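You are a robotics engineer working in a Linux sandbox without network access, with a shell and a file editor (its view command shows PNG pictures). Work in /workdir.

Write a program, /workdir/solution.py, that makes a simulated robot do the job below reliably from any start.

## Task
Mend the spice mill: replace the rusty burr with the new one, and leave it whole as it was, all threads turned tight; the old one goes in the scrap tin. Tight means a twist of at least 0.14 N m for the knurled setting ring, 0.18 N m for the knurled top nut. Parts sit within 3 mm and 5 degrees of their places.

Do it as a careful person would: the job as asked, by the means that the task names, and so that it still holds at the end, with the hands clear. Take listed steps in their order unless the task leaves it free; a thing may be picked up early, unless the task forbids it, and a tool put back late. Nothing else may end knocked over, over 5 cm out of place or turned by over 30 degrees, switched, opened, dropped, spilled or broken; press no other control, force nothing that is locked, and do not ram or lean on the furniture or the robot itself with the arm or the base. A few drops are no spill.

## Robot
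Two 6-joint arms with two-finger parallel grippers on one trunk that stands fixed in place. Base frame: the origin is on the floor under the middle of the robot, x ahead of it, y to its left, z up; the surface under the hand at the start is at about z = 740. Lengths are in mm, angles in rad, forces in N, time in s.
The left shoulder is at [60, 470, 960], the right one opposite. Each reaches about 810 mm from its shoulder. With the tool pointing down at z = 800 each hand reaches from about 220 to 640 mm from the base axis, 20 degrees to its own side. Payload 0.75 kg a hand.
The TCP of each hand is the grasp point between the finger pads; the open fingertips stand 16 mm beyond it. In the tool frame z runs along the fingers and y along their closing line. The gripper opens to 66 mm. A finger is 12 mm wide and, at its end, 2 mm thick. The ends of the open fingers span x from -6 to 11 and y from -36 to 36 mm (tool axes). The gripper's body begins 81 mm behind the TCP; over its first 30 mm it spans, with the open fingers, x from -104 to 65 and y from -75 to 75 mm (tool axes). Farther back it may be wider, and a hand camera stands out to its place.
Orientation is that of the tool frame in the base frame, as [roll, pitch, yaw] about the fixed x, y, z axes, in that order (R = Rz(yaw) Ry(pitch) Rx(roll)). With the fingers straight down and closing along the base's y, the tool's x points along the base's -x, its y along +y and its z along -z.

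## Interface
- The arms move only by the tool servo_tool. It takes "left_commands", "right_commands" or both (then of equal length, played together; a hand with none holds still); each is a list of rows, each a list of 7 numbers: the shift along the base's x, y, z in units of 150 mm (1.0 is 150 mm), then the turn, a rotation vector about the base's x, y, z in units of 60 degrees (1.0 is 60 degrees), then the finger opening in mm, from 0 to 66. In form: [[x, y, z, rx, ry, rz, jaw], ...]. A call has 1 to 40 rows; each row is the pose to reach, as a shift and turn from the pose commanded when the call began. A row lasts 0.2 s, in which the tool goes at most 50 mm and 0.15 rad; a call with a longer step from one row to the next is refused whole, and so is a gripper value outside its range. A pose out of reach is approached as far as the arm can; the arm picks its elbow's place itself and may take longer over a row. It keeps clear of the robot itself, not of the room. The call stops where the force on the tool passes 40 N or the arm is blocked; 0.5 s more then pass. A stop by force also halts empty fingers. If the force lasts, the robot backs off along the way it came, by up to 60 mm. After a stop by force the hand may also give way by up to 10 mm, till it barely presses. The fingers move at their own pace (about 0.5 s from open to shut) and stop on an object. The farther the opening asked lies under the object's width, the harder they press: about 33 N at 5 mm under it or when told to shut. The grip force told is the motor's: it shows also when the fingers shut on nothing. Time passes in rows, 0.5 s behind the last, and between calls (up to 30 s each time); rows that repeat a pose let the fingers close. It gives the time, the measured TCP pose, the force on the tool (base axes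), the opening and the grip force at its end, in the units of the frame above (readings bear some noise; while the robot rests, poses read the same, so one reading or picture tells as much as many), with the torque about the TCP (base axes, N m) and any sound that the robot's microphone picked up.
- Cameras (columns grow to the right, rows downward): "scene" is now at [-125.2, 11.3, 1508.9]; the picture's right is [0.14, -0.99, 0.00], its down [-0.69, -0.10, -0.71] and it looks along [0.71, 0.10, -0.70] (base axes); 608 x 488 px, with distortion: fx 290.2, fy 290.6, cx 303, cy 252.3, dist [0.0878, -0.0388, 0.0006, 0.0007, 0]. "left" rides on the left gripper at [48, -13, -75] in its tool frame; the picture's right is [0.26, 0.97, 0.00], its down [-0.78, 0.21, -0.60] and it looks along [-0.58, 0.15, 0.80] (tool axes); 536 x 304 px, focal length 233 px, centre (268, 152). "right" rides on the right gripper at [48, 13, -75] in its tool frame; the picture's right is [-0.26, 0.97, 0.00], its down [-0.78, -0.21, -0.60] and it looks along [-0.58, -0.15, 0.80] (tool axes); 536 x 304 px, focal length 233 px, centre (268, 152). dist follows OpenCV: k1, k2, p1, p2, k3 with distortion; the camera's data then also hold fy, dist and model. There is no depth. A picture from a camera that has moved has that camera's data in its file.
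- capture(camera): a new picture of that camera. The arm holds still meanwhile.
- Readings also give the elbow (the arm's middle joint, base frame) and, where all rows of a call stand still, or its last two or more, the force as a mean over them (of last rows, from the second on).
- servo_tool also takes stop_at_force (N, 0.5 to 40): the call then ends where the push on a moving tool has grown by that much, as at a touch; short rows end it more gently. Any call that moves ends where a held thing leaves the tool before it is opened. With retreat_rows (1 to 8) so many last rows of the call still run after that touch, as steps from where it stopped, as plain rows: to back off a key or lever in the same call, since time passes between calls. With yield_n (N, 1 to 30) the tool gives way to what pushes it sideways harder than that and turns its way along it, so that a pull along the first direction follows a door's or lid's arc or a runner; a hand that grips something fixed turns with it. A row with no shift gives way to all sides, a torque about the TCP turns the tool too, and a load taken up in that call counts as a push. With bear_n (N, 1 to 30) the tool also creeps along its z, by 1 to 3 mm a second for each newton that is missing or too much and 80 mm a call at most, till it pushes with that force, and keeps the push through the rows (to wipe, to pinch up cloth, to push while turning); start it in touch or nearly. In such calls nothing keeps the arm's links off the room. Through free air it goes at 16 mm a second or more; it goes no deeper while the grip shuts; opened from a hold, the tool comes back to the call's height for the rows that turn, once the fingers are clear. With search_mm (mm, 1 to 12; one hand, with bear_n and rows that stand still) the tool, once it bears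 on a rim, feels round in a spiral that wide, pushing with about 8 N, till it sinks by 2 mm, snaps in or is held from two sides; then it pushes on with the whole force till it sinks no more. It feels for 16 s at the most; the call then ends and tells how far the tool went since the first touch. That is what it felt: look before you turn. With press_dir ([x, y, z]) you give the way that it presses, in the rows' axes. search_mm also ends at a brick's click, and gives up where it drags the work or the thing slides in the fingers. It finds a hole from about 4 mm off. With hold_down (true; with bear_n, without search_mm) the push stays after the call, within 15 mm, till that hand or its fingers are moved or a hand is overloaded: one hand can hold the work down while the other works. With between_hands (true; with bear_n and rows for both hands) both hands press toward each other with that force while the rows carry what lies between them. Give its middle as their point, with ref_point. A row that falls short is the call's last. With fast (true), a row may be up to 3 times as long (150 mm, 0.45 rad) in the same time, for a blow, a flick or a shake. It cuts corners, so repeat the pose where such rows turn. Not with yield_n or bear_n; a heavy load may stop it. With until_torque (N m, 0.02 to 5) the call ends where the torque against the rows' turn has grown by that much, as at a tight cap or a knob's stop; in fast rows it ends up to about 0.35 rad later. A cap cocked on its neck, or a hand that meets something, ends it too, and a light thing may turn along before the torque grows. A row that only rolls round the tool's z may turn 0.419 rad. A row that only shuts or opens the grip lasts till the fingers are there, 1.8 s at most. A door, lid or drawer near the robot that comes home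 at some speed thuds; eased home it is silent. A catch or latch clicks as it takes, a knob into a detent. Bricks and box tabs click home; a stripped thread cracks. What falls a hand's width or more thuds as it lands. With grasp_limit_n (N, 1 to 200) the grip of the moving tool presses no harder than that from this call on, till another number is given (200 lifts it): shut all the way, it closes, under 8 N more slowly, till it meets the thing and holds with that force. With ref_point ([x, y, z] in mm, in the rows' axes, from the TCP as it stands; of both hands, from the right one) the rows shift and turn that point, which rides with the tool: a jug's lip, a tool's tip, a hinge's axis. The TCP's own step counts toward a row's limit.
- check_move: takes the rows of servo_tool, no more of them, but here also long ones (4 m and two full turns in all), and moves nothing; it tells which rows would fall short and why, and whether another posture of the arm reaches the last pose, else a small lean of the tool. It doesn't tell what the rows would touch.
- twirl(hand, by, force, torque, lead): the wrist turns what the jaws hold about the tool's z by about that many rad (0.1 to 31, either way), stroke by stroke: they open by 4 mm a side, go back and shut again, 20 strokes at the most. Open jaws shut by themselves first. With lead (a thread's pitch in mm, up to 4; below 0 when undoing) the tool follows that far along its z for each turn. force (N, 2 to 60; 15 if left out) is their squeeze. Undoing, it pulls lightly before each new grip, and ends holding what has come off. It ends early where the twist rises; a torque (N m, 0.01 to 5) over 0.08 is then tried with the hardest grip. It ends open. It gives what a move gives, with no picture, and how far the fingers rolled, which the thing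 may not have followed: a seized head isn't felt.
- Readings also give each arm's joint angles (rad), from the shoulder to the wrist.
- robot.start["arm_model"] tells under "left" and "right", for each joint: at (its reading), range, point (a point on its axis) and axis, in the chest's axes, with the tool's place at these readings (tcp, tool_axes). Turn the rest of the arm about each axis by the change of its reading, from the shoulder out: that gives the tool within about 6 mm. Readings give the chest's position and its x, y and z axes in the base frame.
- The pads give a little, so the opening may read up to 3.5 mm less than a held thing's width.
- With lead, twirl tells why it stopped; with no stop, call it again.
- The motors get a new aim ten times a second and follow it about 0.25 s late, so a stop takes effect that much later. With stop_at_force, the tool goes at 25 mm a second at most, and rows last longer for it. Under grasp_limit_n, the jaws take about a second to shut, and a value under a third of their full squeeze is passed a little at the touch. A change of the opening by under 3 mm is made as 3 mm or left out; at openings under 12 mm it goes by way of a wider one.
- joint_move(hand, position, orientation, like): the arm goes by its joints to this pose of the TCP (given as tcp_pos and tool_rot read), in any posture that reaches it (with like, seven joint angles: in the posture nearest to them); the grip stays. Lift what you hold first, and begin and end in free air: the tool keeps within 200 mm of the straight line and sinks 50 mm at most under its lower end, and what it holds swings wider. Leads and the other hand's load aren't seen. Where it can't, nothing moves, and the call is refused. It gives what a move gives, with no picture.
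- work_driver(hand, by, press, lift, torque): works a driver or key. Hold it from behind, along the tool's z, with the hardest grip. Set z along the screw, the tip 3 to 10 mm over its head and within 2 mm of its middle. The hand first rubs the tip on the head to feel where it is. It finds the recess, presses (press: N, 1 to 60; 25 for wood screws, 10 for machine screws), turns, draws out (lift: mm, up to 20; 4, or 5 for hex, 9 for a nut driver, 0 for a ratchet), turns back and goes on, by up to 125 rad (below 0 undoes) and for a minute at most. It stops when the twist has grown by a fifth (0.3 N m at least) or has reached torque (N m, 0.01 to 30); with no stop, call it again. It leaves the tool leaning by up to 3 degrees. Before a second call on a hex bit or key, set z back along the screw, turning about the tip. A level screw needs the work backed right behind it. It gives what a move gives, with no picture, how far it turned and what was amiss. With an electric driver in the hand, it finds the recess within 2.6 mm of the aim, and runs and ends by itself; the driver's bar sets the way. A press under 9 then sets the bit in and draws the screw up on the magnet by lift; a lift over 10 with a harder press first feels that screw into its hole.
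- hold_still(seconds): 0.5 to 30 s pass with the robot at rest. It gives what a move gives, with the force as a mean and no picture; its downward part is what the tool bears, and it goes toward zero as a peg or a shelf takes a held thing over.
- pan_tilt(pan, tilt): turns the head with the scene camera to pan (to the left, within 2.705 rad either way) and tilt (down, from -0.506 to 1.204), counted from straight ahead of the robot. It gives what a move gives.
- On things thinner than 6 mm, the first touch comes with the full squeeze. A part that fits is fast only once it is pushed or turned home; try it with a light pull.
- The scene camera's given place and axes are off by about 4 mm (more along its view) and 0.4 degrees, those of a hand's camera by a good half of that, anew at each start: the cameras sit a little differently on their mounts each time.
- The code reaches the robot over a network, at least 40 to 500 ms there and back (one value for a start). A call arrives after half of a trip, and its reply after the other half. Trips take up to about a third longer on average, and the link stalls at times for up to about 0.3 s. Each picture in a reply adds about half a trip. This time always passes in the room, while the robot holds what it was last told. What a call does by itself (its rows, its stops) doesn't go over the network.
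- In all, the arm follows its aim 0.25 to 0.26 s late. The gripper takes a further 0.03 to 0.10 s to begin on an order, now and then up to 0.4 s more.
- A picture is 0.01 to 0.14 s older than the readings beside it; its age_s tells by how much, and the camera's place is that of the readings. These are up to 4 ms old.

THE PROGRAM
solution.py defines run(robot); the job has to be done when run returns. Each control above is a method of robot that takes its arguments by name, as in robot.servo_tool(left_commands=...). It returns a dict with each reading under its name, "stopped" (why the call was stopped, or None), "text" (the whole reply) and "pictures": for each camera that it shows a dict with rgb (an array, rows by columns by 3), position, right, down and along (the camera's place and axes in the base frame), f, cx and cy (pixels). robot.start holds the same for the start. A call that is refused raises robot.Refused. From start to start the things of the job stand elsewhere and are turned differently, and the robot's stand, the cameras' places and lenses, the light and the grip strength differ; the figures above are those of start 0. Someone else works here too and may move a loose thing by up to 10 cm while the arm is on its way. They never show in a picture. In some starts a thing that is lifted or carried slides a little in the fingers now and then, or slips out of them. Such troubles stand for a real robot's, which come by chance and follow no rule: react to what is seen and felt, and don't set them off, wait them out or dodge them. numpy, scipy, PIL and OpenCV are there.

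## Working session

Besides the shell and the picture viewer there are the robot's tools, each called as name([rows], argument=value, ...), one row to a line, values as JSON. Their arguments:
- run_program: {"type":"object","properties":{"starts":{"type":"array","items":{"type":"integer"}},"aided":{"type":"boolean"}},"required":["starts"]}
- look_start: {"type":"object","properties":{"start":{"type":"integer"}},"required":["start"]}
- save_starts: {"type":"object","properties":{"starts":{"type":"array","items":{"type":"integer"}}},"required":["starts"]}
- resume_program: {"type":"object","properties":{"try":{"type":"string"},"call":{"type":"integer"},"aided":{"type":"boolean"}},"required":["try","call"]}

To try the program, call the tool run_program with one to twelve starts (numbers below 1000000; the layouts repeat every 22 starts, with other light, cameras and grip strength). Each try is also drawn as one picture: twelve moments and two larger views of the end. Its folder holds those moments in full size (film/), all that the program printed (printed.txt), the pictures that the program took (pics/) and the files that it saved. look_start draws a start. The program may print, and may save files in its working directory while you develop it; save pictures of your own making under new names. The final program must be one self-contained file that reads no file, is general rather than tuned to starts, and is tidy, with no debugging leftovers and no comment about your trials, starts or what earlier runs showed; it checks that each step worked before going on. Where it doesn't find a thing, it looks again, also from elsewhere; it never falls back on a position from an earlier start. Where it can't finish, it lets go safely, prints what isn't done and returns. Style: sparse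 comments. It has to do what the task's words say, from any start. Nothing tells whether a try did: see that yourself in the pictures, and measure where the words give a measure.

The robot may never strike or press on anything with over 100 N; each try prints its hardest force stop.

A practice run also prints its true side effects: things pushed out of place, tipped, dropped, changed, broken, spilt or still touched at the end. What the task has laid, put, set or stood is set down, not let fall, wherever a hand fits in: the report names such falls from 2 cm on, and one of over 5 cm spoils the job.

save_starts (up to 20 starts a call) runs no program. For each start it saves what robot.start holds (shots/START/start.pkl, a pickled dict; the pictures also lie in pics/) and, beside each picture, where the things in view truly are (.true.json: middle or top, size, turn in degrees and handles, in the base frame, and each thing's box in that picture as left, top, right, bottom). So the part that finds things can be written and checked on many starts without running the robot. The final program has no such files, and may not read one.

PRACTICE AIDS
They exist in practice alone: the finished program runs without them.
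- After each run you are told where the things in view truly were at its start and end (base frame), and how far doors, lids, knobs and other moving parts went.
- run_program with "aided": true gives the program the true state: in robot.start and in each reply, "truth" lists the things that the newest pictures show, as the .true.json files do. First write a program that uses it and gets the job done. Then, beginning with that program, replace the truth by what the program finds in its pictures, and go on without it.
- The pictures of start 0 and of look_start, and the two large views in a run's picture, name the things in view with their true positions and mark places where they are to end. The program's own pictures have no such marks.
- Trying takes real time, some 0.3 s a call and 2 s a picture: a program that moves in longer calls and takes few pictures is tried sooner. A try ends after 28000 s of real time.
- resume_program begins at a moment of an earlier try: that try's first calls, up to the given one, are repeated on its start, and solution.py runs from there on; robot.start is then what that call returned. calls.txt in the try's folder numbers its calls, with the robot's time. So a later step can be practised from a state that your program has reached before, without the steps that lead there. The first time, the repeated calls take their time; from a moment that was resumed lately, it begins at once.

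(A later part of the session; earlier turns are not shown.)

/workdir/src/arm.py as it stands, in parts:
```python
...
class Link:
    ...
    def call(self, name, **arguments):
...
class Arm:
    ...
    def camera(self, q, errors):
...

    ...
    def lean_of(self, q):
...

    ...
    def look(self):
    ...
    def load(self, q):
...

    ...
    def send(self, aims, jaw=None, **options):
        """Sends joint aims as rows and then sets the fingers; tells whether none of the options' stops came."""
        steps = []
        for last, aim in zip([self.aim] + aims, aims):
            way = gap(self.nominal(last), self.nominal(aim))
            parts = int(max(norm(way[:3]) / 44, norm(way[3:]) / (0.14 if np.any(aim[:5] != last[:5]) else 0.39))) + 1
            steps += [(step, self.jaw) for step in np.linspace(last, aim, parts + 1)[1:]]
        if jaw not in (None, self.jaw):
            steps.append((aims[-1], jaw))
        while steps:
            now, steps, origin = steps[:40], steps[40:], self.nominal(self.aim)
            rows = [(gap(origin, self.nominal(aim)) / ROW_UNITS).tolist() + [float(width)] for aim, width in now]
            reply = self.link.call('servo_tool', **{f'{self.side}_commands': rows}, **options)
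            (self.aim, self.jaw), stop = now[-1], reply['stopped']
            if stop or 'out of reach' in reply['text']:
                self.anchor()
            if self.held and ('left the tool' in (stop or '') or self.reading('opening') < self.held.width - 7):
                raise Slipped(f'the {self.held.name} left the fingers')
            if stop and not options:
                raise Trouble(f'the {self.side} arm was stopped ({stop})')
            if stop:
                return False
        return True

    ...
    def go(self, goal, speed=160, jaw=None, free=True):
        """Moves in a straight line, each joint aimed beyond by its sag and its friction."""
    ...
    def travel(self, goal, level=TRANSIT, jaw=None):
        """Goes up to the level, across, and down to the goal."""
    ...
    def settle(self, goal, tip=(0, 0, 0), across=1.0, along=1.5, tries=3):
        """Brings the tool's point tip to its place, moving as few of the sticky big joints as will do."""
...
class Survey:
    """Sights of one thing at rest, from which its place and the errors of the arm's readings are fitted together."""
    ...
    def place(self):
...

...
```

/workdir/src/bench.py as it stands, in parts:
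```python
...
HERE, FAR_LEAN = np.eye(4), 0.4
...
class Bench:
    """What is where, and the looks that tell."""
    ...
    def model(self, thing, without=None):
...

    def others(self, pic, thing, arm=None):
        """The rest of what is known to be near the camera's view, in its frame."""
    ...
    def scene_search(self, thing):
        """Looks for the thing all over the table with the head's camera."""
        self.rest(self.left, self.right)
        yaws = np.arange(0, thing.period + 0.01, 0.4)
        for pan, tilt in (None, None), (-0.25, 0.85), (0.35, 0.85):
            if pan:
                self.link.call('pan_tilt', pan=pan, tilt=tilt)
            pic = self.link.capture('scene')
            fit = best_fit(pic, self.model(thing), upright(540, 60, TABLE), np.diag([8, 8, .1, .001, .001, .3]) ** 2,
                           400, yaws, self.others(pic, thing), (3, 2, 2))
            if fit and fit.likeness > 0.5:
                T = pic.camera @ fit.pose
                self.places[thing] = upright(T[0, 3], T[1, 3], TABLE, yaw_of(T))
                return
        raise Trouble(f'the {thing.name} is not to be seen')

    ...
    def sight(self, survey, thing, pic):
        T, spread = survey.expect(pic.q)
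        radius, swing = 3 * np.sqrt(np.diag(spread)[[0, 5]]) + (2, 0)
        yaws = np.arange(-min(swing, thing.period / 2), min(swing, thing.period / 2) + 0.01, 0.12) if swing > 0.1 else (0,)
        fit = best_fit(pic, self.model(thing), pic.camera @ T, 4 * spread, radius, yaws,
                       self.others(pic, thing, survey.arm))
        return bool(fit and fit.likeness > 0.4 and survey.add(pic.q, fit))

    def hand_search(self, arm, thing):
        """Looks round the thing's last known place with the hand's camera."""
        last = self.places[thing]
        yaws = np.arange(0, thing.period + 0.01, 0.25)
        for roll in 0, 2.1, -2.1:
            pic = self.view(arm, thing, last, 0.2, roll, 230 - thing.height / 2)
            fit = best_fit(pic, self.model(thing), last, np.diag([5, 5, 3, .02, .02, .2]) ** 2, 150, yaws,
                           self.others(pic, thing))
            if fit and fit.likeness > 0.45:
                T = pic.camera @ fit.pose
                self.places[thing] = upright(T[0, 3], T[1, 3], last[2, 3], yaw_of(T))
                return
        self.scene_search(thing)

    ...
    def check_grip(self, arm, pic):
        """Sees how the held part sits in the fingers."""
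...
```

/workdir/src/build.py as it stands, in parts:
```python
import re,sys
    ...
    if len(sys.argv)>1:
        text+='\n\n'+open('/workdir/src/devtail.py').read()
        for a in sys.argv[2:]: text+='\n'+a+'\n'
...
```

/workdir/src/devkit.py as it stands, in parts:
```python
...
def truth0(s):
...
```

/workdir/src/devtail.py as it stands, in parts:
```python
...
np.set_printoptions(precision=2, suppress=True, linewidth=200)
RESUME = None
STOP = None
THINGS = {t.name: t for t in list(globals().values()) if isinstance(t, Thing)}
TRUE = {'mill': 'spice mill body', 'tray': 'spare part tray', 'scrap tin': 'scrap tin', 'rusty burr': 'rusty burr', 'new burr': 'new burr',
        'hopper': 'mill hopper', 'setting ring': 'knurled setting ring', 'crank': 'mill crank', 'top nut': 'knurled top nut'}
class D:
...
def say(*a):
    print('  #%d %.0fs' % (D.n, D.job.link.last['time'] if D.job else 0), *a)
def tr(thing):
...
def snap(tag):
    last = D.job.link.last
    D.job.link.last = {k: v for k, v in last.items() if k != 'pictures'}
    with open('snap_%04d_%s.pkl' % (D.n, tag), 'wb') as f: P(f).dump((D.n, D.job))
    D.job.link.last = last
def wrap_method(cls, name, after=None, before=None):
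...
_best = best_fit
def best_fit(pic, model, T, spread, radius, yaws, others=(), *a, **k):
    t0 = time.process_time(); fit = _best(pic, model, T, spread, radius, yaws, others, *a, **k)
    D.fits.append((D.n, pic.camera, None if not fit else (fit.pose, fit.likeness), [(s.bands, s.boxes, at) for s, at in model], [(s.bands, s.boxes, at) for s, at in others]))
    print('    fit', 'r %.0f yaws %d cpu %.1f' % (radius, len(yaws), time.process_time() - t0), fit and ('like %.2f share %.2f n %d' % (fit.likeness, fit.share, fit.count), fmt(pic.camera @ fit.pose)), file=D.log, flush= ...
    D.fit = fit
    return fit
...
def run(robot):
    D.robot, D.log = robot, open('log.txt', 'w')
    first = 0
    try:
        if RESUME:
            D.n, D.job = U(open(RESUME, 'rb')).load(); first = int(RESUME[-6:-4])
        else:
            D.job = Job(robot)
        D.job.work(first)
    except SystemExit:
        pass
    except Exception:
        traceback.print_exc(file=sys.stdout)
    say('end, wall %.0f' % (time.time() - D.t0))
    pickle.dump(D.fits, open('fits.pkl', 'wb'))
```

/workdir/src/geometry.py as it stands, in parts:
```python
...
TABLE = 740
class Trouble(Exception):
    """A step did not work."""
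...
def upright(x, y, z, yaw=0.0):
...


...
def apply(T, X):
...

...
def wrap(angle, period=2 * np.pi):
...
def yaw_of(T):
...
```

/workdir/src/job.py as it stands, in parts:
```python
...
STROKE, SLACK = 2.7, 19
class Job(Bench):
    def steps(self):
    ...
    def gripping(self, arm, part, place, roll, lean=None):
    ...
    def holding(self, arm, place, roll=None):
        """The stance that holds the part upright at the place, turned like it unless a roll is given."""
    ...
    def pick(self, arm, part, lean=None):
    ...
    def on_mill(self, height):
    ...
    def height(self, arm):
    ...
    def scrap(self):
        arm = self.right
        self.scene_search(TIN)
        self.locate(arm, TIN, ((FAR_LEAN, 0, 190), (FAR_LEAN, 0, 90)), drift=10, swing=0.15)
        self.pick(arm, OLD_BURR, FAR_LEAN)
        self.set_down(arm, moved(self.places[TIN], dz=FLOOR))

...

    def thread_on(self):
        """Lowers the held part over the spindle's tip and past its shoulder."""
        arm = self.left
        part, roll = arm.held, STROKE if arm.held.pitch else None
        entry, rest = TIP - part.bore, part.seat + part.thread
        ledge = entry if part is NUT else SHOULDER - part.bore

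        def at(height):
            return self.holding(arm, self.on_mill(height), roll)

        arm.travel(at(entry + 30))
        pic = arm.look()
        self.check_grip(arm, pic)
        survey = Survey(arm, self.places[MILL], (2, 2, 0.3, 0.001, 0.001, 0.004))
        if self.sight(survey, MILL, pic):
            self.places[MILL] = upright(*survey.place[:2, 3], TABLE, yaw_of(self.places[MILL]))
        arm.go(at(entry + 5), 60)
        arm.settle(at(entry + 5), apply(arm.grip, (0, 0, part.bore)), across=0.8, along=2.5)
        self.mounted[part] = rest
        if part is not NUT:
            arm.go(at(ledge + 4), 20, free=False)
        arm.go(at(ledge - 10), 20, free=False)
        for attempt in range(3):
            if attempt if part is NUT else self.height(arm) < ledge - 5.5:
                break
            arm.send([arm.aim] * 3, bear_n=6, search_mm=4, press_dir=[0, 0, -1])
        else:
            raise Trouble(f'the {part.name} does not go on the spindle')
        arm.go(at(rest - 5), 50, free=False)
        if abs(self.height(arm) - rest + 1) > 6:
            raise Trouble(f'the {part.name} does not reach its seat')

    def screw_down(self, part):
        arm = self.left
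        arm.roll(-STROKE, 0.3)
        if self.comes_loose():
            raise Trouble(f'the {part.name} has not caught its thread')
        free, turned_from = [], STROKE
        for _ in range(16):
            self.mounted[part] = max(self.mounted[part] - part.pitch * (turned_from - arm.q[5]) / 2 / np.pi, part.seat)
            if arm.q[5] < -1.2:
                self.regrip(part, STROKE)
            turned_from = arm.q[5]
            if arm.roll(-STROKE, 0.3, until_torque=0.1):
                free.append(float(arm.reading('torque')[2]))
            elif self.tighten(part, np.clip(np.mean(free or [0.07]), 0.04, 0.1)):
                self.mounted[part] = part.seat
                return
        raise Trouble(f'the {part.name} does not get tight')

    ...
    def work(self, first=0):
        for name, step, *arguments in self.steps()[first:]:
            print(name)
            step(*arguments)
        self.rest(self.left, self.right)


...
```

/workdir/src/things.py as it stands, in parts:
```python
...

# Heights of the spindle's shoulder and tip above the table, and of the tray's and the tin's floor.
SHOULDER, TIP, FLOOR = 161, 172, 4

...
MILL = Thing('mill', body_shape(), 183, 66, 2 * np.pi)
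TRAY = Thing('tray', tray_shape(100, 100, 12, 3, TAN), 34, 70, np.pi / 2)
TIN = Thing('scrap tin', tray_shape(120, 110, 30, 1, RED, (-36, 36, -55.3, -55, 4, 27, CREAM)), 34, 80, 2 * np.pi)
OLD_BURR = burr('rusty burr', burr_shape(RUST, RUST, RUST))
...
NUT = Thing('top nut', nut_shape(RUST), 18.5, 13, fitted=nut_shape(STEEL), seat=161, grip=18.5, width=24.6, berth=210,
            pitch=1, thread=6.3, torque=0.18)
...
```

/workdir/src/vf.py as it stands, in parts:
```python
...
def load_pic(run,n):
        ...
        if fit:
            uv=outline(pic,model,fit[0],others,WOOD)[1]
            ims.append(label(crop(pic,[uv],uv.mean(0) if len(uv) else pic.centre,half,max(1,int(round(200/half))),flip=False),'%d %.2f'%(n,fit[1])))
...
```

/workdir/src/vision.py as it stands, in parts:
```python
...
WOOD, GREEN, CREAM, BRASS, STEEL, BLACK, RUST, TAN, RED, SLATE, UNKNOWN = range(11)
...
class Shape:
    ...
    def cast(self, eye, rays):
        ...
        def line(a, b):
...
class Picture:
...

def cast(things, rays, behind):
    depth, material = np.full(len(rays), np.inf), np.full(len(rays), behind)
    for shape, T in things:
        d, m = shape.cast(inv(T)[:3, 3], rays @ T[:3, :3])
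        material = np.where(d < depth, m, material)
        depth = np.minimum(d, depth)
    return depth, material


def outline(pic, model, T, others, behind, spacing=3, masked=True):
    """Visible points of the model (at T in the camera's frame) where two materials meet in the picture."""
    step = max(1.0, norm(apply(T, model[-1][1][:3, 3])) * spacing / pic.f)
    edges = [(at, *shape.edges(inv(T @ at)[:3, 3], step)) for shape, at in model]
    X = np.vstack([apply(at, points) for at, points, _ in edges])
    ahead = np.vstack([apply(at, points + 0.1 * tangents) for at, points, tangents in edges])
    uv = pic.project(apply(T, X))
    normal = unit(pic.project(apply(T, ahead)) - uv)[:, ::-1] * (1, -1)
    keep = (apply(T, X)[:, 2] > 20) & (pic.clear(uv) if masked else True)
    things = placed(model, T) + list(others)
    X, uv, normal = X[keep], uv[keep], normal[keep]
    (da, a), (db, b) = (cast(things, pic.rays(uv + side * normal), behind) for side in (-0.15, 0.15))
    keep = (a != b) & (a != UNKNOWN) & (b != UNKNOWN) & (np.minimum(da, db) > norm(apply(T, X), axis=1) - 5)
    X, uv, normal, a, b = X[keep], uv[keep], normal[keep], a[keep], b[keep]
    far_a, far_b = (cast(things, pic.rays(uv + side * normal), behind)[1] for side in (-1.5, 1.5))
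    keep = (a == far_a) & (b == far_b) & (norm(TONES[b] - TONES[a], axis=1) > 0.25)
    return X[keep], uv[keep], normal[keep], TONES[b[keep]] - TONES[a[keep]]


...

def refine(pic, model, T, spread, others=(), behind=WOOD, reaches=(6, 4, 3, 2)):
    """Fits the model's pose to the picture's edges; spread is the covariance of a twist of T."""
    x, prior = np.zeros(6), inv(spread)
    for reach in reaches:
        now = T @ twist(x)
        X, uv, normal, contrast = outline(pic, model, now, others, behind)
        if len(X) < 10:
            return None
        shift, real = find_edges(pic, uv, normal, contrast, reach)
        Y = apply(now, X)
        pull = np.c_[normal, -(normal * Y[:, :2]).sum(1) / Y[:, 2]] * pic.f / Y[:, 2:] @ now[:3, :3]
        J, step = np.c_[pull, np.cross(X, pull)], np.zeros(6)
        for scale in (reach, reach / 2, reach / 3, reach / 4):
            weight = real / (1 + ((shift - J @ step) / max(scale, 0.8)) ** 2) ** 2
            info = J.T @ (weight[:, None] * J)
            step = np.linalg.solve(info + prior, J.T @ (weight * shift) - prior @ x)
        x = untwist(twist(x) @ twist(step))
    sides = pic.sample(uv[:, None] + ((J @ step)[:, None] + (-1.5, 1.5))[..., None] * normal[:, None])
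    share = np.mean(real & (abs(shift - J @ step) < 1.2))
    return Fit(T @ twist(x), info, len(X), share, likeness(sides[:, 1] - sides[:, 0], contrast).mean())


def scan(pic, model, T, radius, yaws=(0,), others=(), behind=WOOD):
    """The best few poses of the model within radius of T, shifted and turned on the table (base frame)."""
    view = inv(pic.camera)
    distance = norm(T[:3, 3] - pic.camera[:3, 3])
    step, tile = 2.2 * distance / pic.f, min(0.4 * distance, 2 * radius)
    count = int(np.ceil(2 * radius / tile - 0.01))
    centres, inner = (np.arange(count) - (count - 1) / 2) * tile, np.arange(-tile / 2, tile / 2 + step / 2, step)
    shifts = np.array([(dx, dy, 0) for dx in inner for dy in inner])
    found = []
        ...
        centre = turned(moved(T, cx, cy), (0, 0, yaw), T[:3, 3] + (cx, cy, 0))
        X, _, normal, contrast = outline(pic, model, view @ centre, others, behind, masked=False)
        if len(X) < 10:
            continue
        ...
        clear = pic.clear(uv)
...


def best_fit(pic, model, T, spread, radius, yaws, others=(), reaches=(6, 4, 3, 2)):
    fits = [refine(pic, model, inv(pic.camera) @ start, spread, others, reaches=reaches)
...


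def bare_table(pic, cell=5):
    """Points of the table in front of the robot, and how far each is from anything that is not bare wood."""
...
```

View /workdir/tmp/m.png

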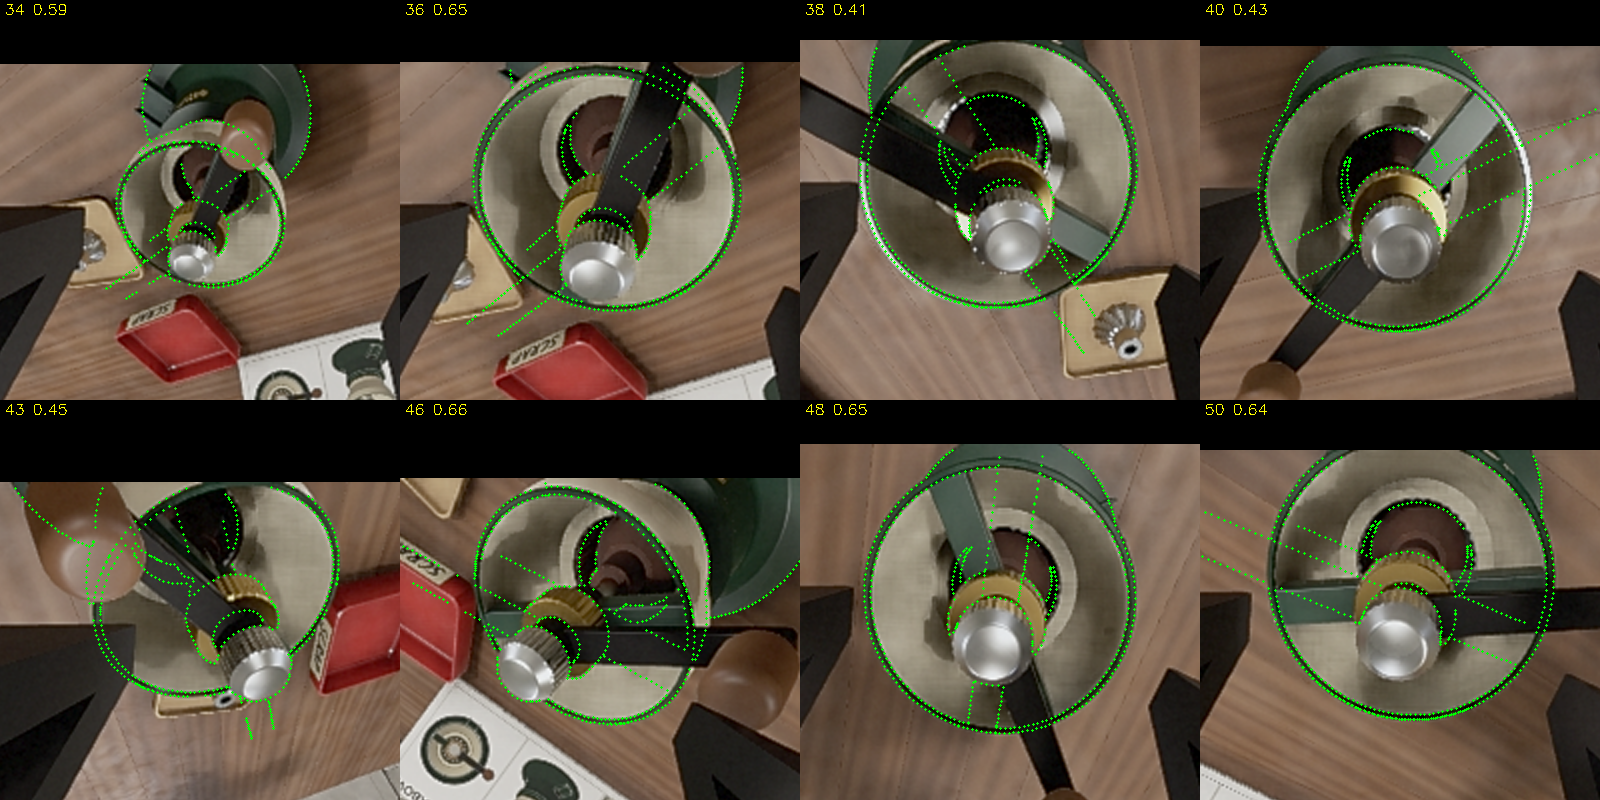

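```bash
cd /workdir/src; grep -E 'search_mm' ../runs/020_start2/log.txt | cut -c1-20,75-330; python - <<'EOF'
t=open('vision.py').read()
old=t[t.index('def best_fit'):t.index('def bare_table')]
new='''def best_of(fits):
    return max(filter(None, fits), key=lambda fit: fit.likeness, default=None)


def best_fit(pic, model, T, spread, radius, swing, others=(), reaches=(6, 4, 3, 2)):
    """Searches within radius of T (base frame) and turned by up to swing; the turn is then searched again on the spot."""
    def yaws(step):
        return np.linspace(-swing, swing, 2 * int(swing / step + 0.6) + 1) * (swing > 0.4 * step)

    fit = best_of(refine(pic, model, inv(pic.camera) @ start, spread, others, reaches)
                  for start in scan(pic, model, T, radius, yaws(0.3), others))
    if fit and swing > 0.1:
        spot = fit.pose @ upright(0, 0, 0, yaw_of(T) - yaw_of(pic.camera @ fit.pose))
        other = best_of(refine(pic, model, spot @ upright(0, 0, 0, yaw), spread, others, (3,)) for yaw in yaws(0.08))
        fit = best_of((fit, other and refine(pic, model, other.pose, spread, others, reaches)))
    return fit


'''
t=t.replace(old,new)
t=t.replace("others=(), behind=WOOD, reaches=(6, 4, 3, 2)","others=(), reaches=(6, 4, 3, 2)").replace("outline(pic, model, now, others, behind)","outline(pic, model, now, others)")
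t=t.replace("others=(), behind=WOOD):","others=()):").replace("view @ centre, others, behind, masked=False","view @ centre, others, masked=False")
t=t.replace("def outline(pic, model, T, others, behind, spacing=3, masked=True)","def outline(pic, model, T, others, spacing=3, masked=True)")
t=t.replace("normal), behind)","normal))").replace("def cast(things, rays, behind):","def cast(things, rays):").replace("np.full(len(rays), behind)","np.full(len(rays), WOOD)")
open('vision.py','w').write(t)
t=open('bench.py').read()
t=t.replace("        yaws = np.arange(0, thing.period + 0.01, 0.4)\n","").replace("400, yaws, self.others","400, thing.period / 2, self.others")
t=t.replace("        yaws = np.arange(0, thing.period + 0.01, 0.25)\n","").replace("150, yaws,\n","150, thing.period / 2,\n")
t=t.replace("        yaws = np.arange(-min(swing, thing.period / 2), min(swing, thing.period / 2) + 0.01, 0.12) if swing > 0.1 else (0,)\n","").replace("4 * spread, radius, yaws,","4 * spread, radius, min(swing, thing.period / 2),")
open('bench.py','w').write(t)
t=open('things.py').read()
t=t.replace("""# Heights of the spindle's shoulder and tip above the table, and of the tray's and the tin's floor.
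SHOULDER, TIP, FLOOR = 161, 172, 4""","""# Heights above the table: the spindle's two steps and its tip, and the floor of the tray and the tin.
FLATS, SHOULDER, TIP, FLOOR = 150, 161, 172, 4""")
open('things.py','w').write(t)
t=open('job.py').read()
old=t[t.index('    def thread_on'):t.index('    def screw_down')]
new='''    def thread_on(self):
        """Lowers the held part over the spindle's tip and past its steps."""
        arm = self.left
        part, roll = arm.held, STROKE if arm.held.pitch else None
        entry, rest = TIP - part.bore, part.seat + part.thread

        def at(height):
            return self.holding(arm, self.on_mill(height), roll)

        arm.travel(at(entry + 30))
        pic = arm.look()
        self.check_grip(arm, pic)
        survey = Survey(arm, self.places[MILL], (2, 2, 0.3, 0.001, 0.001, 0.004))
        if self.sight(survey, MILL, pic):
            self.places[MILL] = upright(*survey.place[:2, 3], TABLE, yaw_of(self.places[MILL]))
        arm.go(at(entry + 5), 60)
        arm.settle(at(entry + 5), apply(arm.grip, (0, 0, part.bore)), across=0.8, along=2.5)
        self.mounted[part] = rest
        if part is not NUT:
            arm.go(at(entry - 7), 20, free=False)
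        for ledge in [entry] if part is NUT else [step - part.bore for step in (SHOULDER, FLATS) if step > rest + part.bore]:
            if self.height(arm) > ledge - 7:
                arm.go(at(ledge - 10), 20, free=False)
            for _ in range(3):
                if self.height(arm) < ledge - 5.5 and part is not NUT or self.feel(arm) and ledge < rest + 8:
                    break
            else:
                raise Trouble(f'the {part.name} does not go on the spindle')
        arm.go(at(rest - 5), 50, free=False)
        if abs(self.height(arm) - rest + 1) > 6:
            raise Trouble(f'the {part.name} does not reach its seat')

    def feel(self, arm):
        """Lets the arm feel for the hole; tells whether it found it."""
        arm.send([arm.aim] * 3, bear_n=6, search_mm=4, press_dir=[0, 0, -1])
        found = 'sank' in arm.reply['text']
        return found

'''
t=t.replace(old,new)
t=t.replace("""        self.pick(arm, OLD_BURR, FAR_LEAN)
""","""        self.pick(arm, OLD_BURR, arm.lean_of(self.gripping(arm, OLD_BURR, self.places[TIN], 0, FAR_LEAN)))
""")
open('job.py','w').write(t)
t=open('arm.py').read()
t=t.replace("""            reply = self.link.call('servo_tool',""","""            self.reply = reply = self.link.call('servo_tool',""")
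t=t.replace("if stop or 'out of reach' in reply['text']:","if stop or 'bear_n' in options or 'out of reach' in reply['text']:")
open('arm.py','w').write(t)
t=open('devtail.py').read()
t=t.replace("def best_fit(pic, model, T, spread, radius, yaws,","def best_fit(pic, model, T, spread, radius, swing,").replace("radius, yaws, others, *a","radius, swing, others, *a").replace("'r %.0f yaws %d cpu %.1f' % (radius, len(yaws),","'r %.0f swing %.2f cpu %.1f' % (radius, swing,")
t=t.replace("""    print('  #%d %.0fs' % (D.n, D.job.link.last['time'] if D.job else 0), *a)""","""    line = ' '.join(map(str, ('#%d %.0fs' % (D.n, D.job.link.last['time'] if D.job else 0), *a)))
    print(line, file=D.out, flush=True); print('  *', line, file=D.log)
    if any(k in line for k in LOUD): sys.__stdout__.write(line[:130] + '\\n') if False else _print(line[:130])""")
t=t.replace("RESUME = None\n","RESUME = None\nLOUD = ('RECOVER', ' > ', 'end, wall', 'hand search', 'ERROR')\n_print = print\n")
t=t.replace("D.robot, D.log = robot, open('log.txt', 'w')","D.robot, D.log, D.out = robot, open('log.txt', 'w'), open('out.txt', 'w')")
t=t.replace("        traceback.print_exc(file=sys.stdout)\n","        traceback.print_exc(file=D.out); say('ERROR', traceback.format_exc().strip().split('\\n')[-1])\n")
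t=t.replace("if any(k in line for k in LOUD): sys.__stdout__.write(line[:130] + '\\n') if False else _print(line[:130])","if any(k in line for k in LOUD): print(line[:130])")
t=t.replace("    D.job.link.last = {k: v for k, v in last.items() if k != 'pictures'}\n","    D.job.link.last = {k: v for k, v in last.items() if k != 'pictures'}\n    for a in D.job.link.arms: getattr(a, 'reply', {}).pop('pictures', None)\n")
open('devtail.py','w').write(t)
t=open('job.py').read()
t=t.replace("            print(name)\n","")
open('job.py','w').write(t)
t=open('vf.py').read(); t=t.replace("others,WOOD)","others)"); open('vf.py','w').write(t)
EOF
cat > _t9.py <<'EOF'
from vf import *
from bench import *
class R:
    class Refused(Exception): pass
for s in range(22):
    R.start=pickle.load(open(f'/workdir/shots/{s}/start.pkl','rb')); b=Bench(R); pic=Picture(R.start['pictures']['scene']); T=truth0(s); out=[]
    for th,name in ((MILL,'spice mill body'),(TRAY,'spare part tray'),(TIN,'scrap tin')):
        t0=time.time()
        fit=best_fit(pic,b.model(th),upright(540,60,TABLE),np.diag([8,8,.1,.001,.001,.3])**2,400,th.period/2,b.others(pic,th),(3,2,2))
        P=pic.camera@fit.pose; t=T.get(name); c=t and (t.get('centre') or t.get('top'))
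        if fit.likeness>0.5: b.places[th]=upright(P[0,3],P[1,3],TABLE,yaw_of(P))
        out.append('%s %.2f d %3.0f dyaw %4.0f %.1fs'%(th.name,fit.likeness,norm(P[:2,3]-c[:2]) if t else -1,np.degrees(wrap(yaw_of(P)-np.radians(t['yaw']),th.period)) if t else 0,time.time()-t0))
    print(s,' | '.join(out))
run='/workdir/runs/020_start5'
F={n:(cam,fit) for n,cam,fit,m,o in pickle.load(open(run+'/fits.pkl','rb'))}
p=load_pic(run,34); p.camera=F[34][0]; t0=time.time()
fit=best_fit(p,b.model(MILL),upright(422,101,740,1),np.diag([30,30,20,.05,.05,1])**2,99,np.pi); P=p.camera@fit.pose; print(fit.likeness,P[:3,3],np.degrees(yaw_of(P)),time.time()-t0)
EOF
python _t9.py
```

```text
435 688.4 servo l 3  p [553.4 232.9 924. ] j6 2.77 F [ 0.6 -0.1  0.2] Tz 0.02 o 24.7 the left tool went since the first touch: [-4.1, -0.1, -4.8] stopped in row 3 (left hand): it sank and bears again, or is held from two sides; the commanded pose is now the measured one
0 mill 0.82 d   6 dyaw    1 7.5s | tray 0.99 d   4 dyaw    1 0.8s | scrap tin 0.91 d   5 dyaw    0 3.6s
1 mill 0.90 d   4 dyaw   -2 5.9s | tray 0.95 d   3 dyaw   -0 0.7s | scrap tin 0.73 d   9 dyaw    5 3.0s
2 mill 0.81 d  10 dyaw   -1 6.0s | tray 0.95 d  11 dyaw    1 0.7s | scrap tin 0.92 d  13 dyaw    2 2.8s
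3 mill 0.85 d   6 dyaw   -2 5.6s | tray 0.99 d   8 dyaw    0 0.7s | scrap tin 0.59 d  12 dyaw    1 2.8s
4 mill 0.86 d   8 dyaw   -1 6.6s | tray 0.96 d  14 dyaw    1 0.8s | scrap tin 0.61 d  15 dyaw   -2 3.1s
5 mill 0.88 d  19 dyaw   -0 7.0s | tray 0.98 d  18 dyaw   -1 0.7s | scrap tin 0.89 d  21 dyaw    0 3.1s
6 mill 0.86 d  12 dyaw   -1 5.7s | tray 0.90 d  12 dyaw    1 0.7s | scrap tin 0.65 d  41 dyaw -101 2.7s
7 mill 0.85 d  11 dyaw   -0 6.2s | tray 0.97 d  12 dyaw    0 0.7s | scrap tin 0.88 d  11 dyaw   -2 2.9s
8 mill 0.79 d  10 dyaw   -6 5.6s | tray 0.99 d  12 dyaw    1 0.7s | scrap tin 0.77 d  25 dyaw   96 2.7s
9 mill 0.97 d   7 dyaw   -2 5.7s | tray 0.92 d  10 dyaw   -0 0.7s | scrap tin 0.81 d  10 dyaw   -1 2.7s
10 mill 0.92 d   5 dyaw   -1 5.9s | tray 0.97 d   7 dyaw    0 0.7s | scrap tin 0.70 d  49 dyaw  100 2.8s
11 mill 0.83 d   3 dyaw   -1 5.8s | tray 0.98 d   1 dyaw    0 0.7s | scrap tin 0.93 d   1 dyaw   -1 2.7s
12 mill 0.94 d   6 dyaw   -1 5.4s | tray 0.98 d   4 dyaw    0 0.6s | scrap tin 0.65 d  46 dyaw  100 2.6s
13 mill 0.91 d   5 dyaw   -0 5.9s | tray 0.99 d   8 dyaw    1 0.7s | scrap tin 0.85 d   9 dyaw    2 2.9s
14 mill 0.84 d  10 dyaw   -1 7.4s | tray 0.91 d   9 dyaw   -0 0.8s | scrap tin 0.74 d   9 dyaw   72 3.5s
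15 mill 0.84 d  10 dyaw  171 5.8s | tray 0.97 d   9 dyaw   -0 0.7s | scrap tin 0.19 d  88 dyaw   84 2.7s
16 mill 0.88 d   7 dyaw   -1 5.4s | tray 0.84 d   4 dyaw    1 0.7s | scrap tin 0.97 d   3 dyaw   -1 2.8s
17 mill 0.88 d   3 dyaw   -0 5.6s | tray 1.00 d   4 dyaw    1 0.6s | scrap tin 0.95 d   7 dyaw   -1 2.7s
18 mill 0.90 d  10 dyaw    0 6.1s | tray 1.00 d   8 dyaw    0 0.7s | scrap tin 0.81 d  11 dyaw    1 2.8s
19 mill 0.90 d   8 dyaw    0 5.7s | tray 1.00 d   7 dyaw    1 0.7s | scrap tin 0.60 d  16 dyaw   83 2.8s
20 mill 0.87 d   6 dyaw   -1 6.4s | tray 0.92 d   9 dyaw   -1 0.7s | scrap tin 0.88 d  12 dyaw   -1 3.0s
21 mill 0.83 d  11 dyaw   -2 5.3s | tray 0.84 d   6 dyaw    0 0.7s | scrap tin 0.70 d  48 dyaw  101 2.8s
0.6768359249143662 [416.3   99.86 736.54] -54.822525114114605 9.011113405227661
```

```bash
cd /workdir; python src/build.py dev
```

```text
1278 lines
```

run_program(starts=[6,7,8,9,10,11,12,13,14,15], aided=true)

```text
start 6: the program ran to its end; ended at 480 s after 250 calls; force stops 0; side effects: none; picture: runs/021_start6/film.png
truly, at the start (base frame, mm): spice mill body middle [501.0, 172.0, 826.0], turned -133.0 degrees; new burr middle [481.0, -91.0, 761.0], turned -63.0 degrees; mill hopper middle [501.0, 172.0, 850.0], turned -133.0 degrees; mill crank middle [528.0, 201.0, 907.0], turned -133.0 degrees; knurled setting ring middle [501.0, 172.0, 884.0], turned -133.0 degrees; knurled top nut middle [501.0, 172.0, 910.0], turned -133.0 degrees; rusty burr middle [501.0, 172.0, 827.0], turned -133.0 degrees; scrap tin top [655.0, -135.0, 744.0], turned -90.0 degrees; spare part tray middle [481.0, -91.0, 746.0], turned -63.0 degrees
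truly, at the end (base frame, mm): spice mill body middle [501.0, 172.0, 826.0], turned -133.0 degrees; new burr middle [481.0, -91.0, 761.0], turned -63.0 degrees; mill hopper middle [582.0, 327.0, 768.0], turned -112.0 degrees; mill crank middle [328.0, 208.0, 756.0], turned -140.0 degrees; knurled setting ring middle [464.0, 349.0, 746.0], turned -120.0 degrees; knurled top nut middle [357.0, 327.0, 749.0], turned 13.0 degrees; rusty burr middle [438.0, 102.0, 757.0], turned -171.0 degrees; scrap tin top [655.0, -135.0, 744.0], turned -90.0 degrees; spare part tray middle [481.0, -91.0, 746.0], turned -63.0 degrees; scrap tin middle [655.0, -135.0, 755.0], turned -90.0 degrees; small yellow t-shirt middle [612.0, 541.0, 774.0], its own corners (two of the hem, then the upper outer ends) [[612.0, 472.0, 742.0], [612.0, 529.0, 741.0], [706.0, 570.0, 741.0], [530.0, 482.0, 745.0]], the middle of its top edge [617.0, 632.0, 741.0], 21% lying open; spice mill leaflet middle [799.0, 172.0, 873.0], turned -84.0 degrees
#250 480s ERROR <run_path>.Trouble: the fingers missed the rusty burr
#250 480s end, wall 617

start 7: the program ran to its end; ended at 479 s after 288 calls; force stops 0; side effects: none; picture: runs/021_start7/film.png
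truly, at the start (base frame, mm): spice mill body middle [392.0, 25.0, 826.0], turned -93.0 degrees; new burr middle [421.0, -158.0, 761.0], turned -101.0 degrees; mill hopper middle [393.0, 25.0, 850.0], turned -93.0 degrees; mill crank middle [395.0, 65.0, 907.0], turned -93.0 degrees; knurled setting ring middle [393.0, 25.0, 884.0], turned -93.0 degrees; knurled top nut middle [393.0, 25.0, 910.0], turned -93.0 degrees; rusty burr middle [393.0, 25.0, 827.0], turned -93.0 degrees; scrap tin top [598.0, -180.0, 744.0], turned -112.0 degrees; spare part tray middle [421.0, -158.0, 746.0], turned -101.0 degrees
truly, at the end (base frame, mm): spice mill body middle [392.0, 25.0, 826.0], turned -93.0 degrees; new burr middle [313.0, -89.0, 757.0], turned -82.0 degrees; mill hopper middle [569.0, 271.0, 768.0], turned -60.0 degrees; mill crank middle [348.0, 242.0, 756.0], turned -78.0 degrees; knurled top nut middle [477.0, 219.0, 749.0], turned 76.0 degrees; spare part tray middle [421.0, -158.0, 746.0], turned -101.0 degrees; scrap tin middle [598.0, -180.0, 755.0], turned -112.0 degrees
#287 478s > stopped in row 5 (left hand): the held thing left the tool; the commanded pose is now the measured one
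#288 479s ERROR <run_path>.Slipped: the new burr left the fingers
#288 479s end, wall 621

start 8: the program ran to its end; ended at 714 s after 404 calls; force stops 0; side effects: none; picture: runs/021_start8/film.png
truly, at the start (base frame, mm): spice mill body middle [523.0, 166.0, 826.0], turned -109.0 degrees; new burr middle [409.0, -59.0, 761.0], turned -99.0 degrees; mill hopper middle [523.0, 166.0, 850.0], turned -109.0 degrees; mill crank middle [537.0, 203.0, 907.0], turned -109.0 degrees; knurled setting ring middle [523.0, 166.0, 884.0], turned -109.0 degrees; knurled top nut middle [523.0, 166.0, 910.0], turned -109.0 degrees; rusty burr middle [523.0, 166.0, 827.0], turned -109.0 degrees; scrap tin top [606.0, -135.0, 744.0], turned -103.0 degrees; spare part tray middle [409.0, -59.0, 746.0], turned -99.0 degrees
truly, at the end (base frame, mm): spice mill body middle [523.0, 166.0, 826.0], turned -109.0 degrees; mill hopper middle [524.0, 166.0, 850.0], turned -110.0 degrees; mill crank middle [340.0, 192.0, 756.0], turned -120.0 degrees; knurled setting ring middle [523.0, 166.0, 884.0], turned -11.0 degrees; knurled top nut middle [441.0, 356.0, 749.0], turned 53.0 degrees; rusty burr middle [613.0, -131.0, 761.0], turned -169.0 degrees; scrap tin top [606.0, -135.0, 744.0], turned -103.0 degrees; spare part tray middle [409.0, -59.0, 746.0], turned -99.0 degrees; spice mill leaflet middle [757.0, 186.0, 873.0], turned -84.0 degrees; small yellow t-shirt middle [562.0, 541.0, 774.0], its own corners (two of the hem, then the upper outer ends) [[562.0, 472.0, 742.0], [562.0, 529.0, 741.0], [656.0, 570.0, 741.0], [480.0, 482.0, 745.0]], the middle of its top edge [567.0, 632.0, 741.0], 21% lying open
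#403 713s > heard: thud
#403 713s > stopped in row 7 (left hand): the held thing left the tool; the commanded pose is now the measured one
#404 714s ERROR <run_path>.Slipped: the crank left the fingers
#404 714s end, wall 931

start 9: the program ran to its end; ended at 542 s after 353 calls; force stops 0; side effects: sm ring is still touched; picture: runs/021_start9/film.png
truly, at the start (base frame, mm): spice mill body middle [469.0, 118.0, 826.0], turned -95.0 degrees; new burr middle [454.0, -152.0, 761.0], turned -109.0 degrees; mill hopper middle [470.0, 118.0, 850.0], turned -95.0 degrees; mill crank middle [473.0, 158.0, 907.0], turned -95.0 degrees; knurled setting ring middle [470.0, 118.0, 884.0], turned -95.0 degrees; knurled top nut middle [470.0, 118.0, 910.0], turned -95.0 degrees; rusty burr middle [470.0, 118.0, 827.0], turned -95.0 degrees; scrap tin top [671.0, -146.0, 744.0], turned -92.0 degrees; spare part tray middle [454.0, -152.0, 746.0], turned -109.0 degrees
truly, at the end (base frame, mm): spice mill body middle [469.0, 118.0, 826.0], turned -95.0 degrees; new burr middle [470.0, 118.0, 827.0], turned -76.0 degrees; mill hopper middle [469.0, 118.0, 850.0], turned -97.0 degrees; mill crank middle [327.0, 263.0, 756.0], turned -92.0 degrees; knurled setting ring middle [470.0, 118.0, 896.0], turned 119.0 degrees; knurled top nut middle [421.0, 324.0, 749.0], turned 72.0 degrees; rusty burr middle [684.0, -141.0, 761.0], turned -174.0 degrees; scrap tin top [671.0, -146.0, 744.0], turned -92.0 degrees; spare part tray middle [454.0, -152.0, 746.0], turned -109.0 degrees; spice mill leaflet middle [806.0, 148.0, 873.0], turned -90.0 degrees; scrap tin middle [671.0, -146.0, 755.0], turned -92.0 degrees; small yellow t-shirt middle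 [612.0, 491.0, 774.0], its own corners (two of the hem, then the upper outer ends) [[612.0, 422.0, 742.0], [612.0, 479.0, 741.0], [706.0, 520.0, 741.0], [530.0, 432.0, 745.0]], the middle of its top edge [617.0, 582.0, 741.0], 21% lying open
#353 542s ERROR <run_path>.Trouble: the setting ring has not caught its thread
#353 542s end, wall 748

start 10: the program ran to its end; ended at 248 s after 127 calls; force stops 0; side effects: sm ring is still touched; picture: runs/021_start10/film.png
truly, at the start (base frame, mm): spice mill body middle [455.0, 133.0, 826.0], turned -97.0 degrees; new burr middle [481.0, -171.0, 761.0], turned -72.0 degrees; mill hopper middle [456.0, 133.0, 850.0], turned -97.0 degrees; mill crank middle [461.0, 173.0, 907.0], turned -97.0 degrees; knurled setting ring middle [456.0, 133.0, 884.0], turned -97.0 degrees; knurled top nut middle [456.0, 133.0, 910.0], turned -97.0 degrees; rusty burr middle [456.0, 133.0, 827.0], turned -97.0 degrees; scrap tin top [688.0, -143.0, 744.0], turned -106.0 degrees; spare part tray middle [481.0, -171.0, 746.0], turned -72.0 degrees
truly, at the end (base frame, mm): spice mill body middle [455.0, 133.0, 826.0], turned -97.0 degrees; new burr middle [481.0, -171.0, 761.0], turned -72.0 degrees; mill hopper middle [456.0, 133.0, 850.0], turned -97.0 degrees; mill crank middle [461.0, 175.0, 903.0], turned -97.0 degrees; knurled setting ring middle [456.0, 133.0, 884.0], turned -97.0 degrees; knurled top nut middle [341.0, 309.0, 749.0], turned 96.0 degrees; rusty burr middle [456.0, 133.0, 827.0], turned -97.0 degrees; scrap tin top [688.0, -143.0, 744.0], turned -106.0 degrees; spare part tray middle [481.0, -171.0, 746.0], turned -72.0 degrees; spice mill leaflet middle [821.0, 164.0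, 873.0], turned -94.0 degrees; scrap tin middle [688.0, -143.0, 755.0], turned -106.0 degrees; small yellow t-shirt middle [612.0, 491.0, 774.0], its own corners (two of the hem, then the upper outer ends) [[612.0, 422.0, 742.0], [612.0, 479.0, 741.0], [706.0, 520.0, 741.0], [530.0, 432.0, 745.0]], the middle of its top edge [617.0, 582.0, 741.0], 21% lying open
#127 248s ERROR <run_path>.Trouble: the fingers missed the crank
#127 248s end, wall 352

start 11: the program ran to its end; ended at 718 s after 437 calls; force stops 0; side effects: sm nut is still touched; picture: runs/021_start11/film.png
truly, at the start (base frame, mm): spice mill body middle [453.0, 125.0, 826.0], turned -142.0 degrees; new burr middle [456.0, -36.0, 761.0], turned -89.0 degrees; mill hopper middle [453.0, 124.0, 850.0], turned -142.0 degrees; mill crank middle [485.0, 149.0, 907.0], turned -142.0 degrees; knurled setting ring middle [453.0, 124.0, 884.0], turned -142.0 degrees; knurled top nut middle [453.0, 124.0, 910.0], turned -142.0 degrees; rusty burr middle [453.0, 124.0, 827.0], turned -142.0 degrees; scrap tin top [604.0, -131.0, 744.0], turned -72.0 degrees; spare part tray middle [456.0, -36.0, 746.0], turned -89.0 degrees
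truly, at the end (base frame, mm): spice mill body middle [453.0, 125.0, 826.0], turned -142.0 degrees; new burr middle [453.0, 124.0, 827.0], turned -63.0 degrees; mill hopper middle [453.0, 124.0, 850.0], turned -139.0 degrees; mill crank middle [486.0, 150.0, 902.0], turned -142.0 degrees; knurled setting ring middle [453.0, 124.0, 884.0], turned 1.0 degrees; knurled top nut middle [453.0, 124.0, 916.0], turned 156.0 degrees; rusty burr middle [610.0, -127.0, 761.0], turned 157.0 degrees; scrap tin top [604.0, -131.0, 744.0], turned -72.0 degrees; spare part tray middle [456.0, -36.0, 746.0], turned -89.0 degrees; spice mill leaflet middle [749.0, 200.0, 873.0], turned -78.0 degrees; scrap tin middle [604.0, -131.0, 755.0], turned -72.0 degrees
#437 718s ERROR <run_path>.Trouble: the top nut does not go on the spindle
#437 718s end, wall 1037

start 12: the program ran to its end; ended at 307 s after 160 calls; force stops 0; side effects: none; picture: runs/021_start12/film.png
truly, at the start (base frame, mm): spice mill body middle [415.0, 60.0, 826.0], turned -89.0 degrees; new burr middle [459.0, -180.0, 761.0], turned -69.0 degrees; mill hopper middle [415.0, 60.0, 850.0], turned -89.0 degrees; mill crank middle [415.0, 100.0, 907.0], turned -89.0 degrees; knurled setting ring middle [415.0, 60.0, 884.0], turned -89.0 degrees; knurled top nut middle [415.0, 60.0, 910.0], turned -89.0 degrees; rusty burr middle [415.0, 60.0, 827.0], turned -89.0 degrees; scrap tin top [638.0, -194.0, 744.0], turned -114.0 degrees; spare part tray middle [459.0, -180.0, 746.0], turned -69.0 degrees
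truly, at the end (base frame, mm): spice mill body middle [415.0, 60.0, 826.0], turned -89.0 degrees; new burr middle [459.0, -180.0, 761.0], turned -69.0 degrees; mill hopper middle [415.0, 60.0, 850.0], turned -89.0 degrees; mill crank middle [503.0, 239.0, 756.0], turned -64.0 degrees; knurled setting ring middle [415.0, 60.0, 889.0], turned 64.0 degrees; knurled top nut middle [367.0, 268.0, 749.0], turned 76.0 degrees; rusty burr middle [415.0, 61.0, 827.0], turned -89.0 degrees; scrap tin top [638.0, -194.0, 744.0], turned -114.0 degrees; spare part tray middle [459.0, -180.0, 746.0], turned -69.0 degrees; spice mill leaflet middle [757.0, 140.0, 873.0], turned -87.0 degrees; scrap tin middle [638.0, -194.0, 755.0], turned -114.0 degrees; small yellow t-shirt middle [562.0, 441.0, 774.0], its own corners (two of the hem, then the upper outer ends) [[562.0, 372.0, 742.0], [562.0, 429.0, 741.0], [656.0, 470.0, 741.0], [480.0, 382.0, 745.0]], the middle of its top edge [567.0, 532.0, 741.0], 21% lying open
#159 306s > stopped in row 3 (left hand): the held thing left the tool; the commanded pose is now the measured one
#160 307s ERROR <run_path>.Slipped: the setting ring left the fingers
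#160 307s end, wall 455

start 13: the program ran to its end; ended at 750 s after 446 calls; force stops 0; side effects: sm nut is still touched; picture: runs/021_start13/film.png
truly, at the start (base frame, mm): spice mill body middle [484.0, 169.0, 826.0], turned -56.0 degrees; new burr middle [444.0, -88.0, 761.0], turned -86.0 degrees; mill hopper middle [485.0, 170.0, 850.0], turned -56.0 degrees; mill crank middle [463.0, 203.0, 907.0], turned -56.0 degrees; knurled setting ring middle [485.0, 170.0, 884.0], turned -56.0 degrees; knurled top nut middle [485.0, 170.0, 910.0], turned -56.0 degrees; rusty burr middle [485.0, 170.0, 827.0], turned -56.0 degrees; scrap tin top [621.0, -165.0, 744.0], turned -79.0 degrees; spare part tray middle [444.0, -88.0, 746.0], turned -86.0 degrees
truly, at the end (base frame, mm): spice mill body middle [484.0, 169.0, 826.0], turned -56.0 degrees; new burr middle [485.0, 170.0, 827.0], turned -55.0 degrees; mill hopper middle [485.0, 170.0, 850.0], turned -59.0 degrees; mill crank middle [462.0, 205.0, 902.0], turned -56.0 degrees; knurled setting ring middle [485.0, 170.0, 884.0], turned 103.0 degrees; knurled top nut middle [485.0, 170.0, 916.0], turned -107.0 degrees; rusty burr middle [630.0, -165.0, 761.0], turned -129.0 degrees; scrap tin top [621.0, -165.0, 744.0], turned -79.0 degrees; spice mill leaflet middle [760.0, 160.0, 873.0], turned -95.0 degrees; spare part tray middle [444.0, -88.0, 746.0], turned -86.0 degrees; small yellow t-shirt middle [562.0, 491.0, 774.0], its own corners (two of the hem, then the upper outer ends) [[562.0, 422.0, 742.0], [562.0, 479.0, 741.0], [656.0, 520.0, 741.0], [480.0, 432.0, 745.0]], the middle of its top edge [567.0, 582.0, 741.0], 21% lying open; scrap tin middle [621.0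, -165.0, 755.0], turned -79.0 degrees
#294 475s hand search new burr [286.1 220.2 740.0] yaw 31.5 tilt 0.0 TRUE#294 [282.0, 218.0] foot 740.0 yaw -59.0 tilt 0
#446 750s ERROR <run_path>.Trouble: the top nut does not go on the spindle
#446 750s end, wall 1046

start 14: the program ran to its end; ended at 333 s after 172 calls; force stops 0; side effects: none; picture: runs/021_start14/film.png
truly, at the start (base frame, mm): spice mill body middle [455.0, 67.0, 826.0], turned -147.0 degrees; new burr middle [397.0, -139.0, 761.0], turned -56.0 degrees; mill hopper middle [455.0, 67.0, 850.0], turned -147.0 degrees; mill crank middle [489.0, 88.0, 907.0], turned -147.0 degrees; knurled setting ring middle [455.0, 67.0, 884.0], turned -147.0 degrees; knurled top nut middle [455.0, 67.0, 910.0], turned -147.0 degrees; rusty burr middle [455.0, 67.0, 827.0], turned -147.0 degrees; scrap tin top [617.0, -221.0, 744.0], turned -89.0 degrees; spare part tray middle [397.0, -139.0, 746.0], turned -56.0 degrees
truly, at the end (base frame, mm): spice mill body middle [455.0, 67.0, 826.0], turned -147.0 degrees; new burr middle [397.0, -139.0, 761.0], turned -56.0 degrees; mill hopper middle [455.0, 67.0, 850.0], turned -147.0 degrees; mill crank middle [339.0, 185.0, 756.0], turned -154.0 degrees; knurled setting ring middle [455.0, 67.0, 886.0], turned 157.0 degrees; knurled top nut middle [414.0, 274.0, 749.0], turned -5.0 degrees; rusty burr middle [455.0, 67.0, 827.0], turned -147.0 degrees; scrap tin top [617.0, -221.0, 744.0], turned -89.0 degrees; spare part tray middle [397.0, -139.0, 746.0], turned -56.0 degrees; spice mill leaflet middle [759.0, 75.0, 873.0], turned -95.0 degrees; scrap tin middle [617.0, -221.0, 755.0], turned -89.0 degrees; small yellow t-shirt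 middle [562.0, 441.0, 774.0], its own corners (two of the hem, then the upper outer ends) [[562.0, 372.0, 742.0], [562.0, 429.0, 741.0], [656.0, 470.0, 741.0], [480.0, 382.0, 745.0]], the middle of its top edge [567.0, 532.0, 741.0], 21% lying open
#172 333s ERROR <run_path>.Trouble: the fingers did not get round the setting ring
#172 333s end, wall 463

start 15: the program ran to its end; ended at 234 s after 127 calls; force stops 0; side effects: none; picture: runs/021_start15/film.png
truly, at the start (base frame, mm): spice mill body middle [494.0, 123.0, 826.0], turned -161.0 degrees; new burr middle [497.0, -163.0, 761.0], turned -68.0 degrees; mill hopper middle [495.0, 123.0, 850.0], turned -161.0 degrees; mill crank middle [532.0, 136.0, 907.0], turned -161.0 degrees; knurled setting ring middle [495.0, 123.0, 884.0], turned -161.0 degrees; knurled top nut middle [495.0, 123.0, 910.0], turned -161.0 degrees; rusty burr middle [495.0, 123.0, 827.0], turned -161.0 degrees; scrap tin top [708.0, -211.0, 744.0], turned -82.0 degrees; spare part tray middle [497.0, -163.0, 746.0], turned -68.0 degrees
truly, at the end (base frame, mm): spice mill body middle [494.0, 123.0, 826.0], turned -161.0 degrees; new burr middle [497.0, -163.0, 761.0], turned -68.0 degrees; mill hopper middle [495.0, 123.0, 850.0], turned -161.0 degrees; mill crank middle [534.0, 137.0, 903.0], turned -160.0 degrees; knurled setting ring middle [495.0, 123.0, 884.0], turned -157.0 degrees; knurled top nut middle [409.0, 315.0, 749.0], turned 35.0 degrees; rusty burr middle [495.0, 123.0, 827.0], turned -161.0 degrees; scrap tin top [708.0, -211.0, 744.0], turned -82.0 degrees; spare part tray middle [497.0, -163.0, 746.0], turned -68.0 degrees; spice mill leaflet middle [850.0, 108.0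, 873.0], turned -78.0 degrees; small yellow t-shirt middle [662.0, 441.0, 774.0], its own corners (two of the hem, then the upper outer ends) [[662.0, 372.0, 742.0], [662.0, 429.0, 741.0], [756.0, 470.0, 741.0], [580.0, 382.0, 745.0]], the middle of its top edge [667.0, 532.0, 741.0], 21% lying open; scrap tin middle [708.0, -211.0, 755.0], turned -82.0 degrees
#126 233s > stopped in row 2 (left hand): the held thing left the tool; the commanded pose is now the measured one
#127 234s ERROR <run_path>.Trouble: the left arm was stopped (stopped in row 2 (left hand): the held thing left the tool; the comm
#127 234s end, wall 361
```

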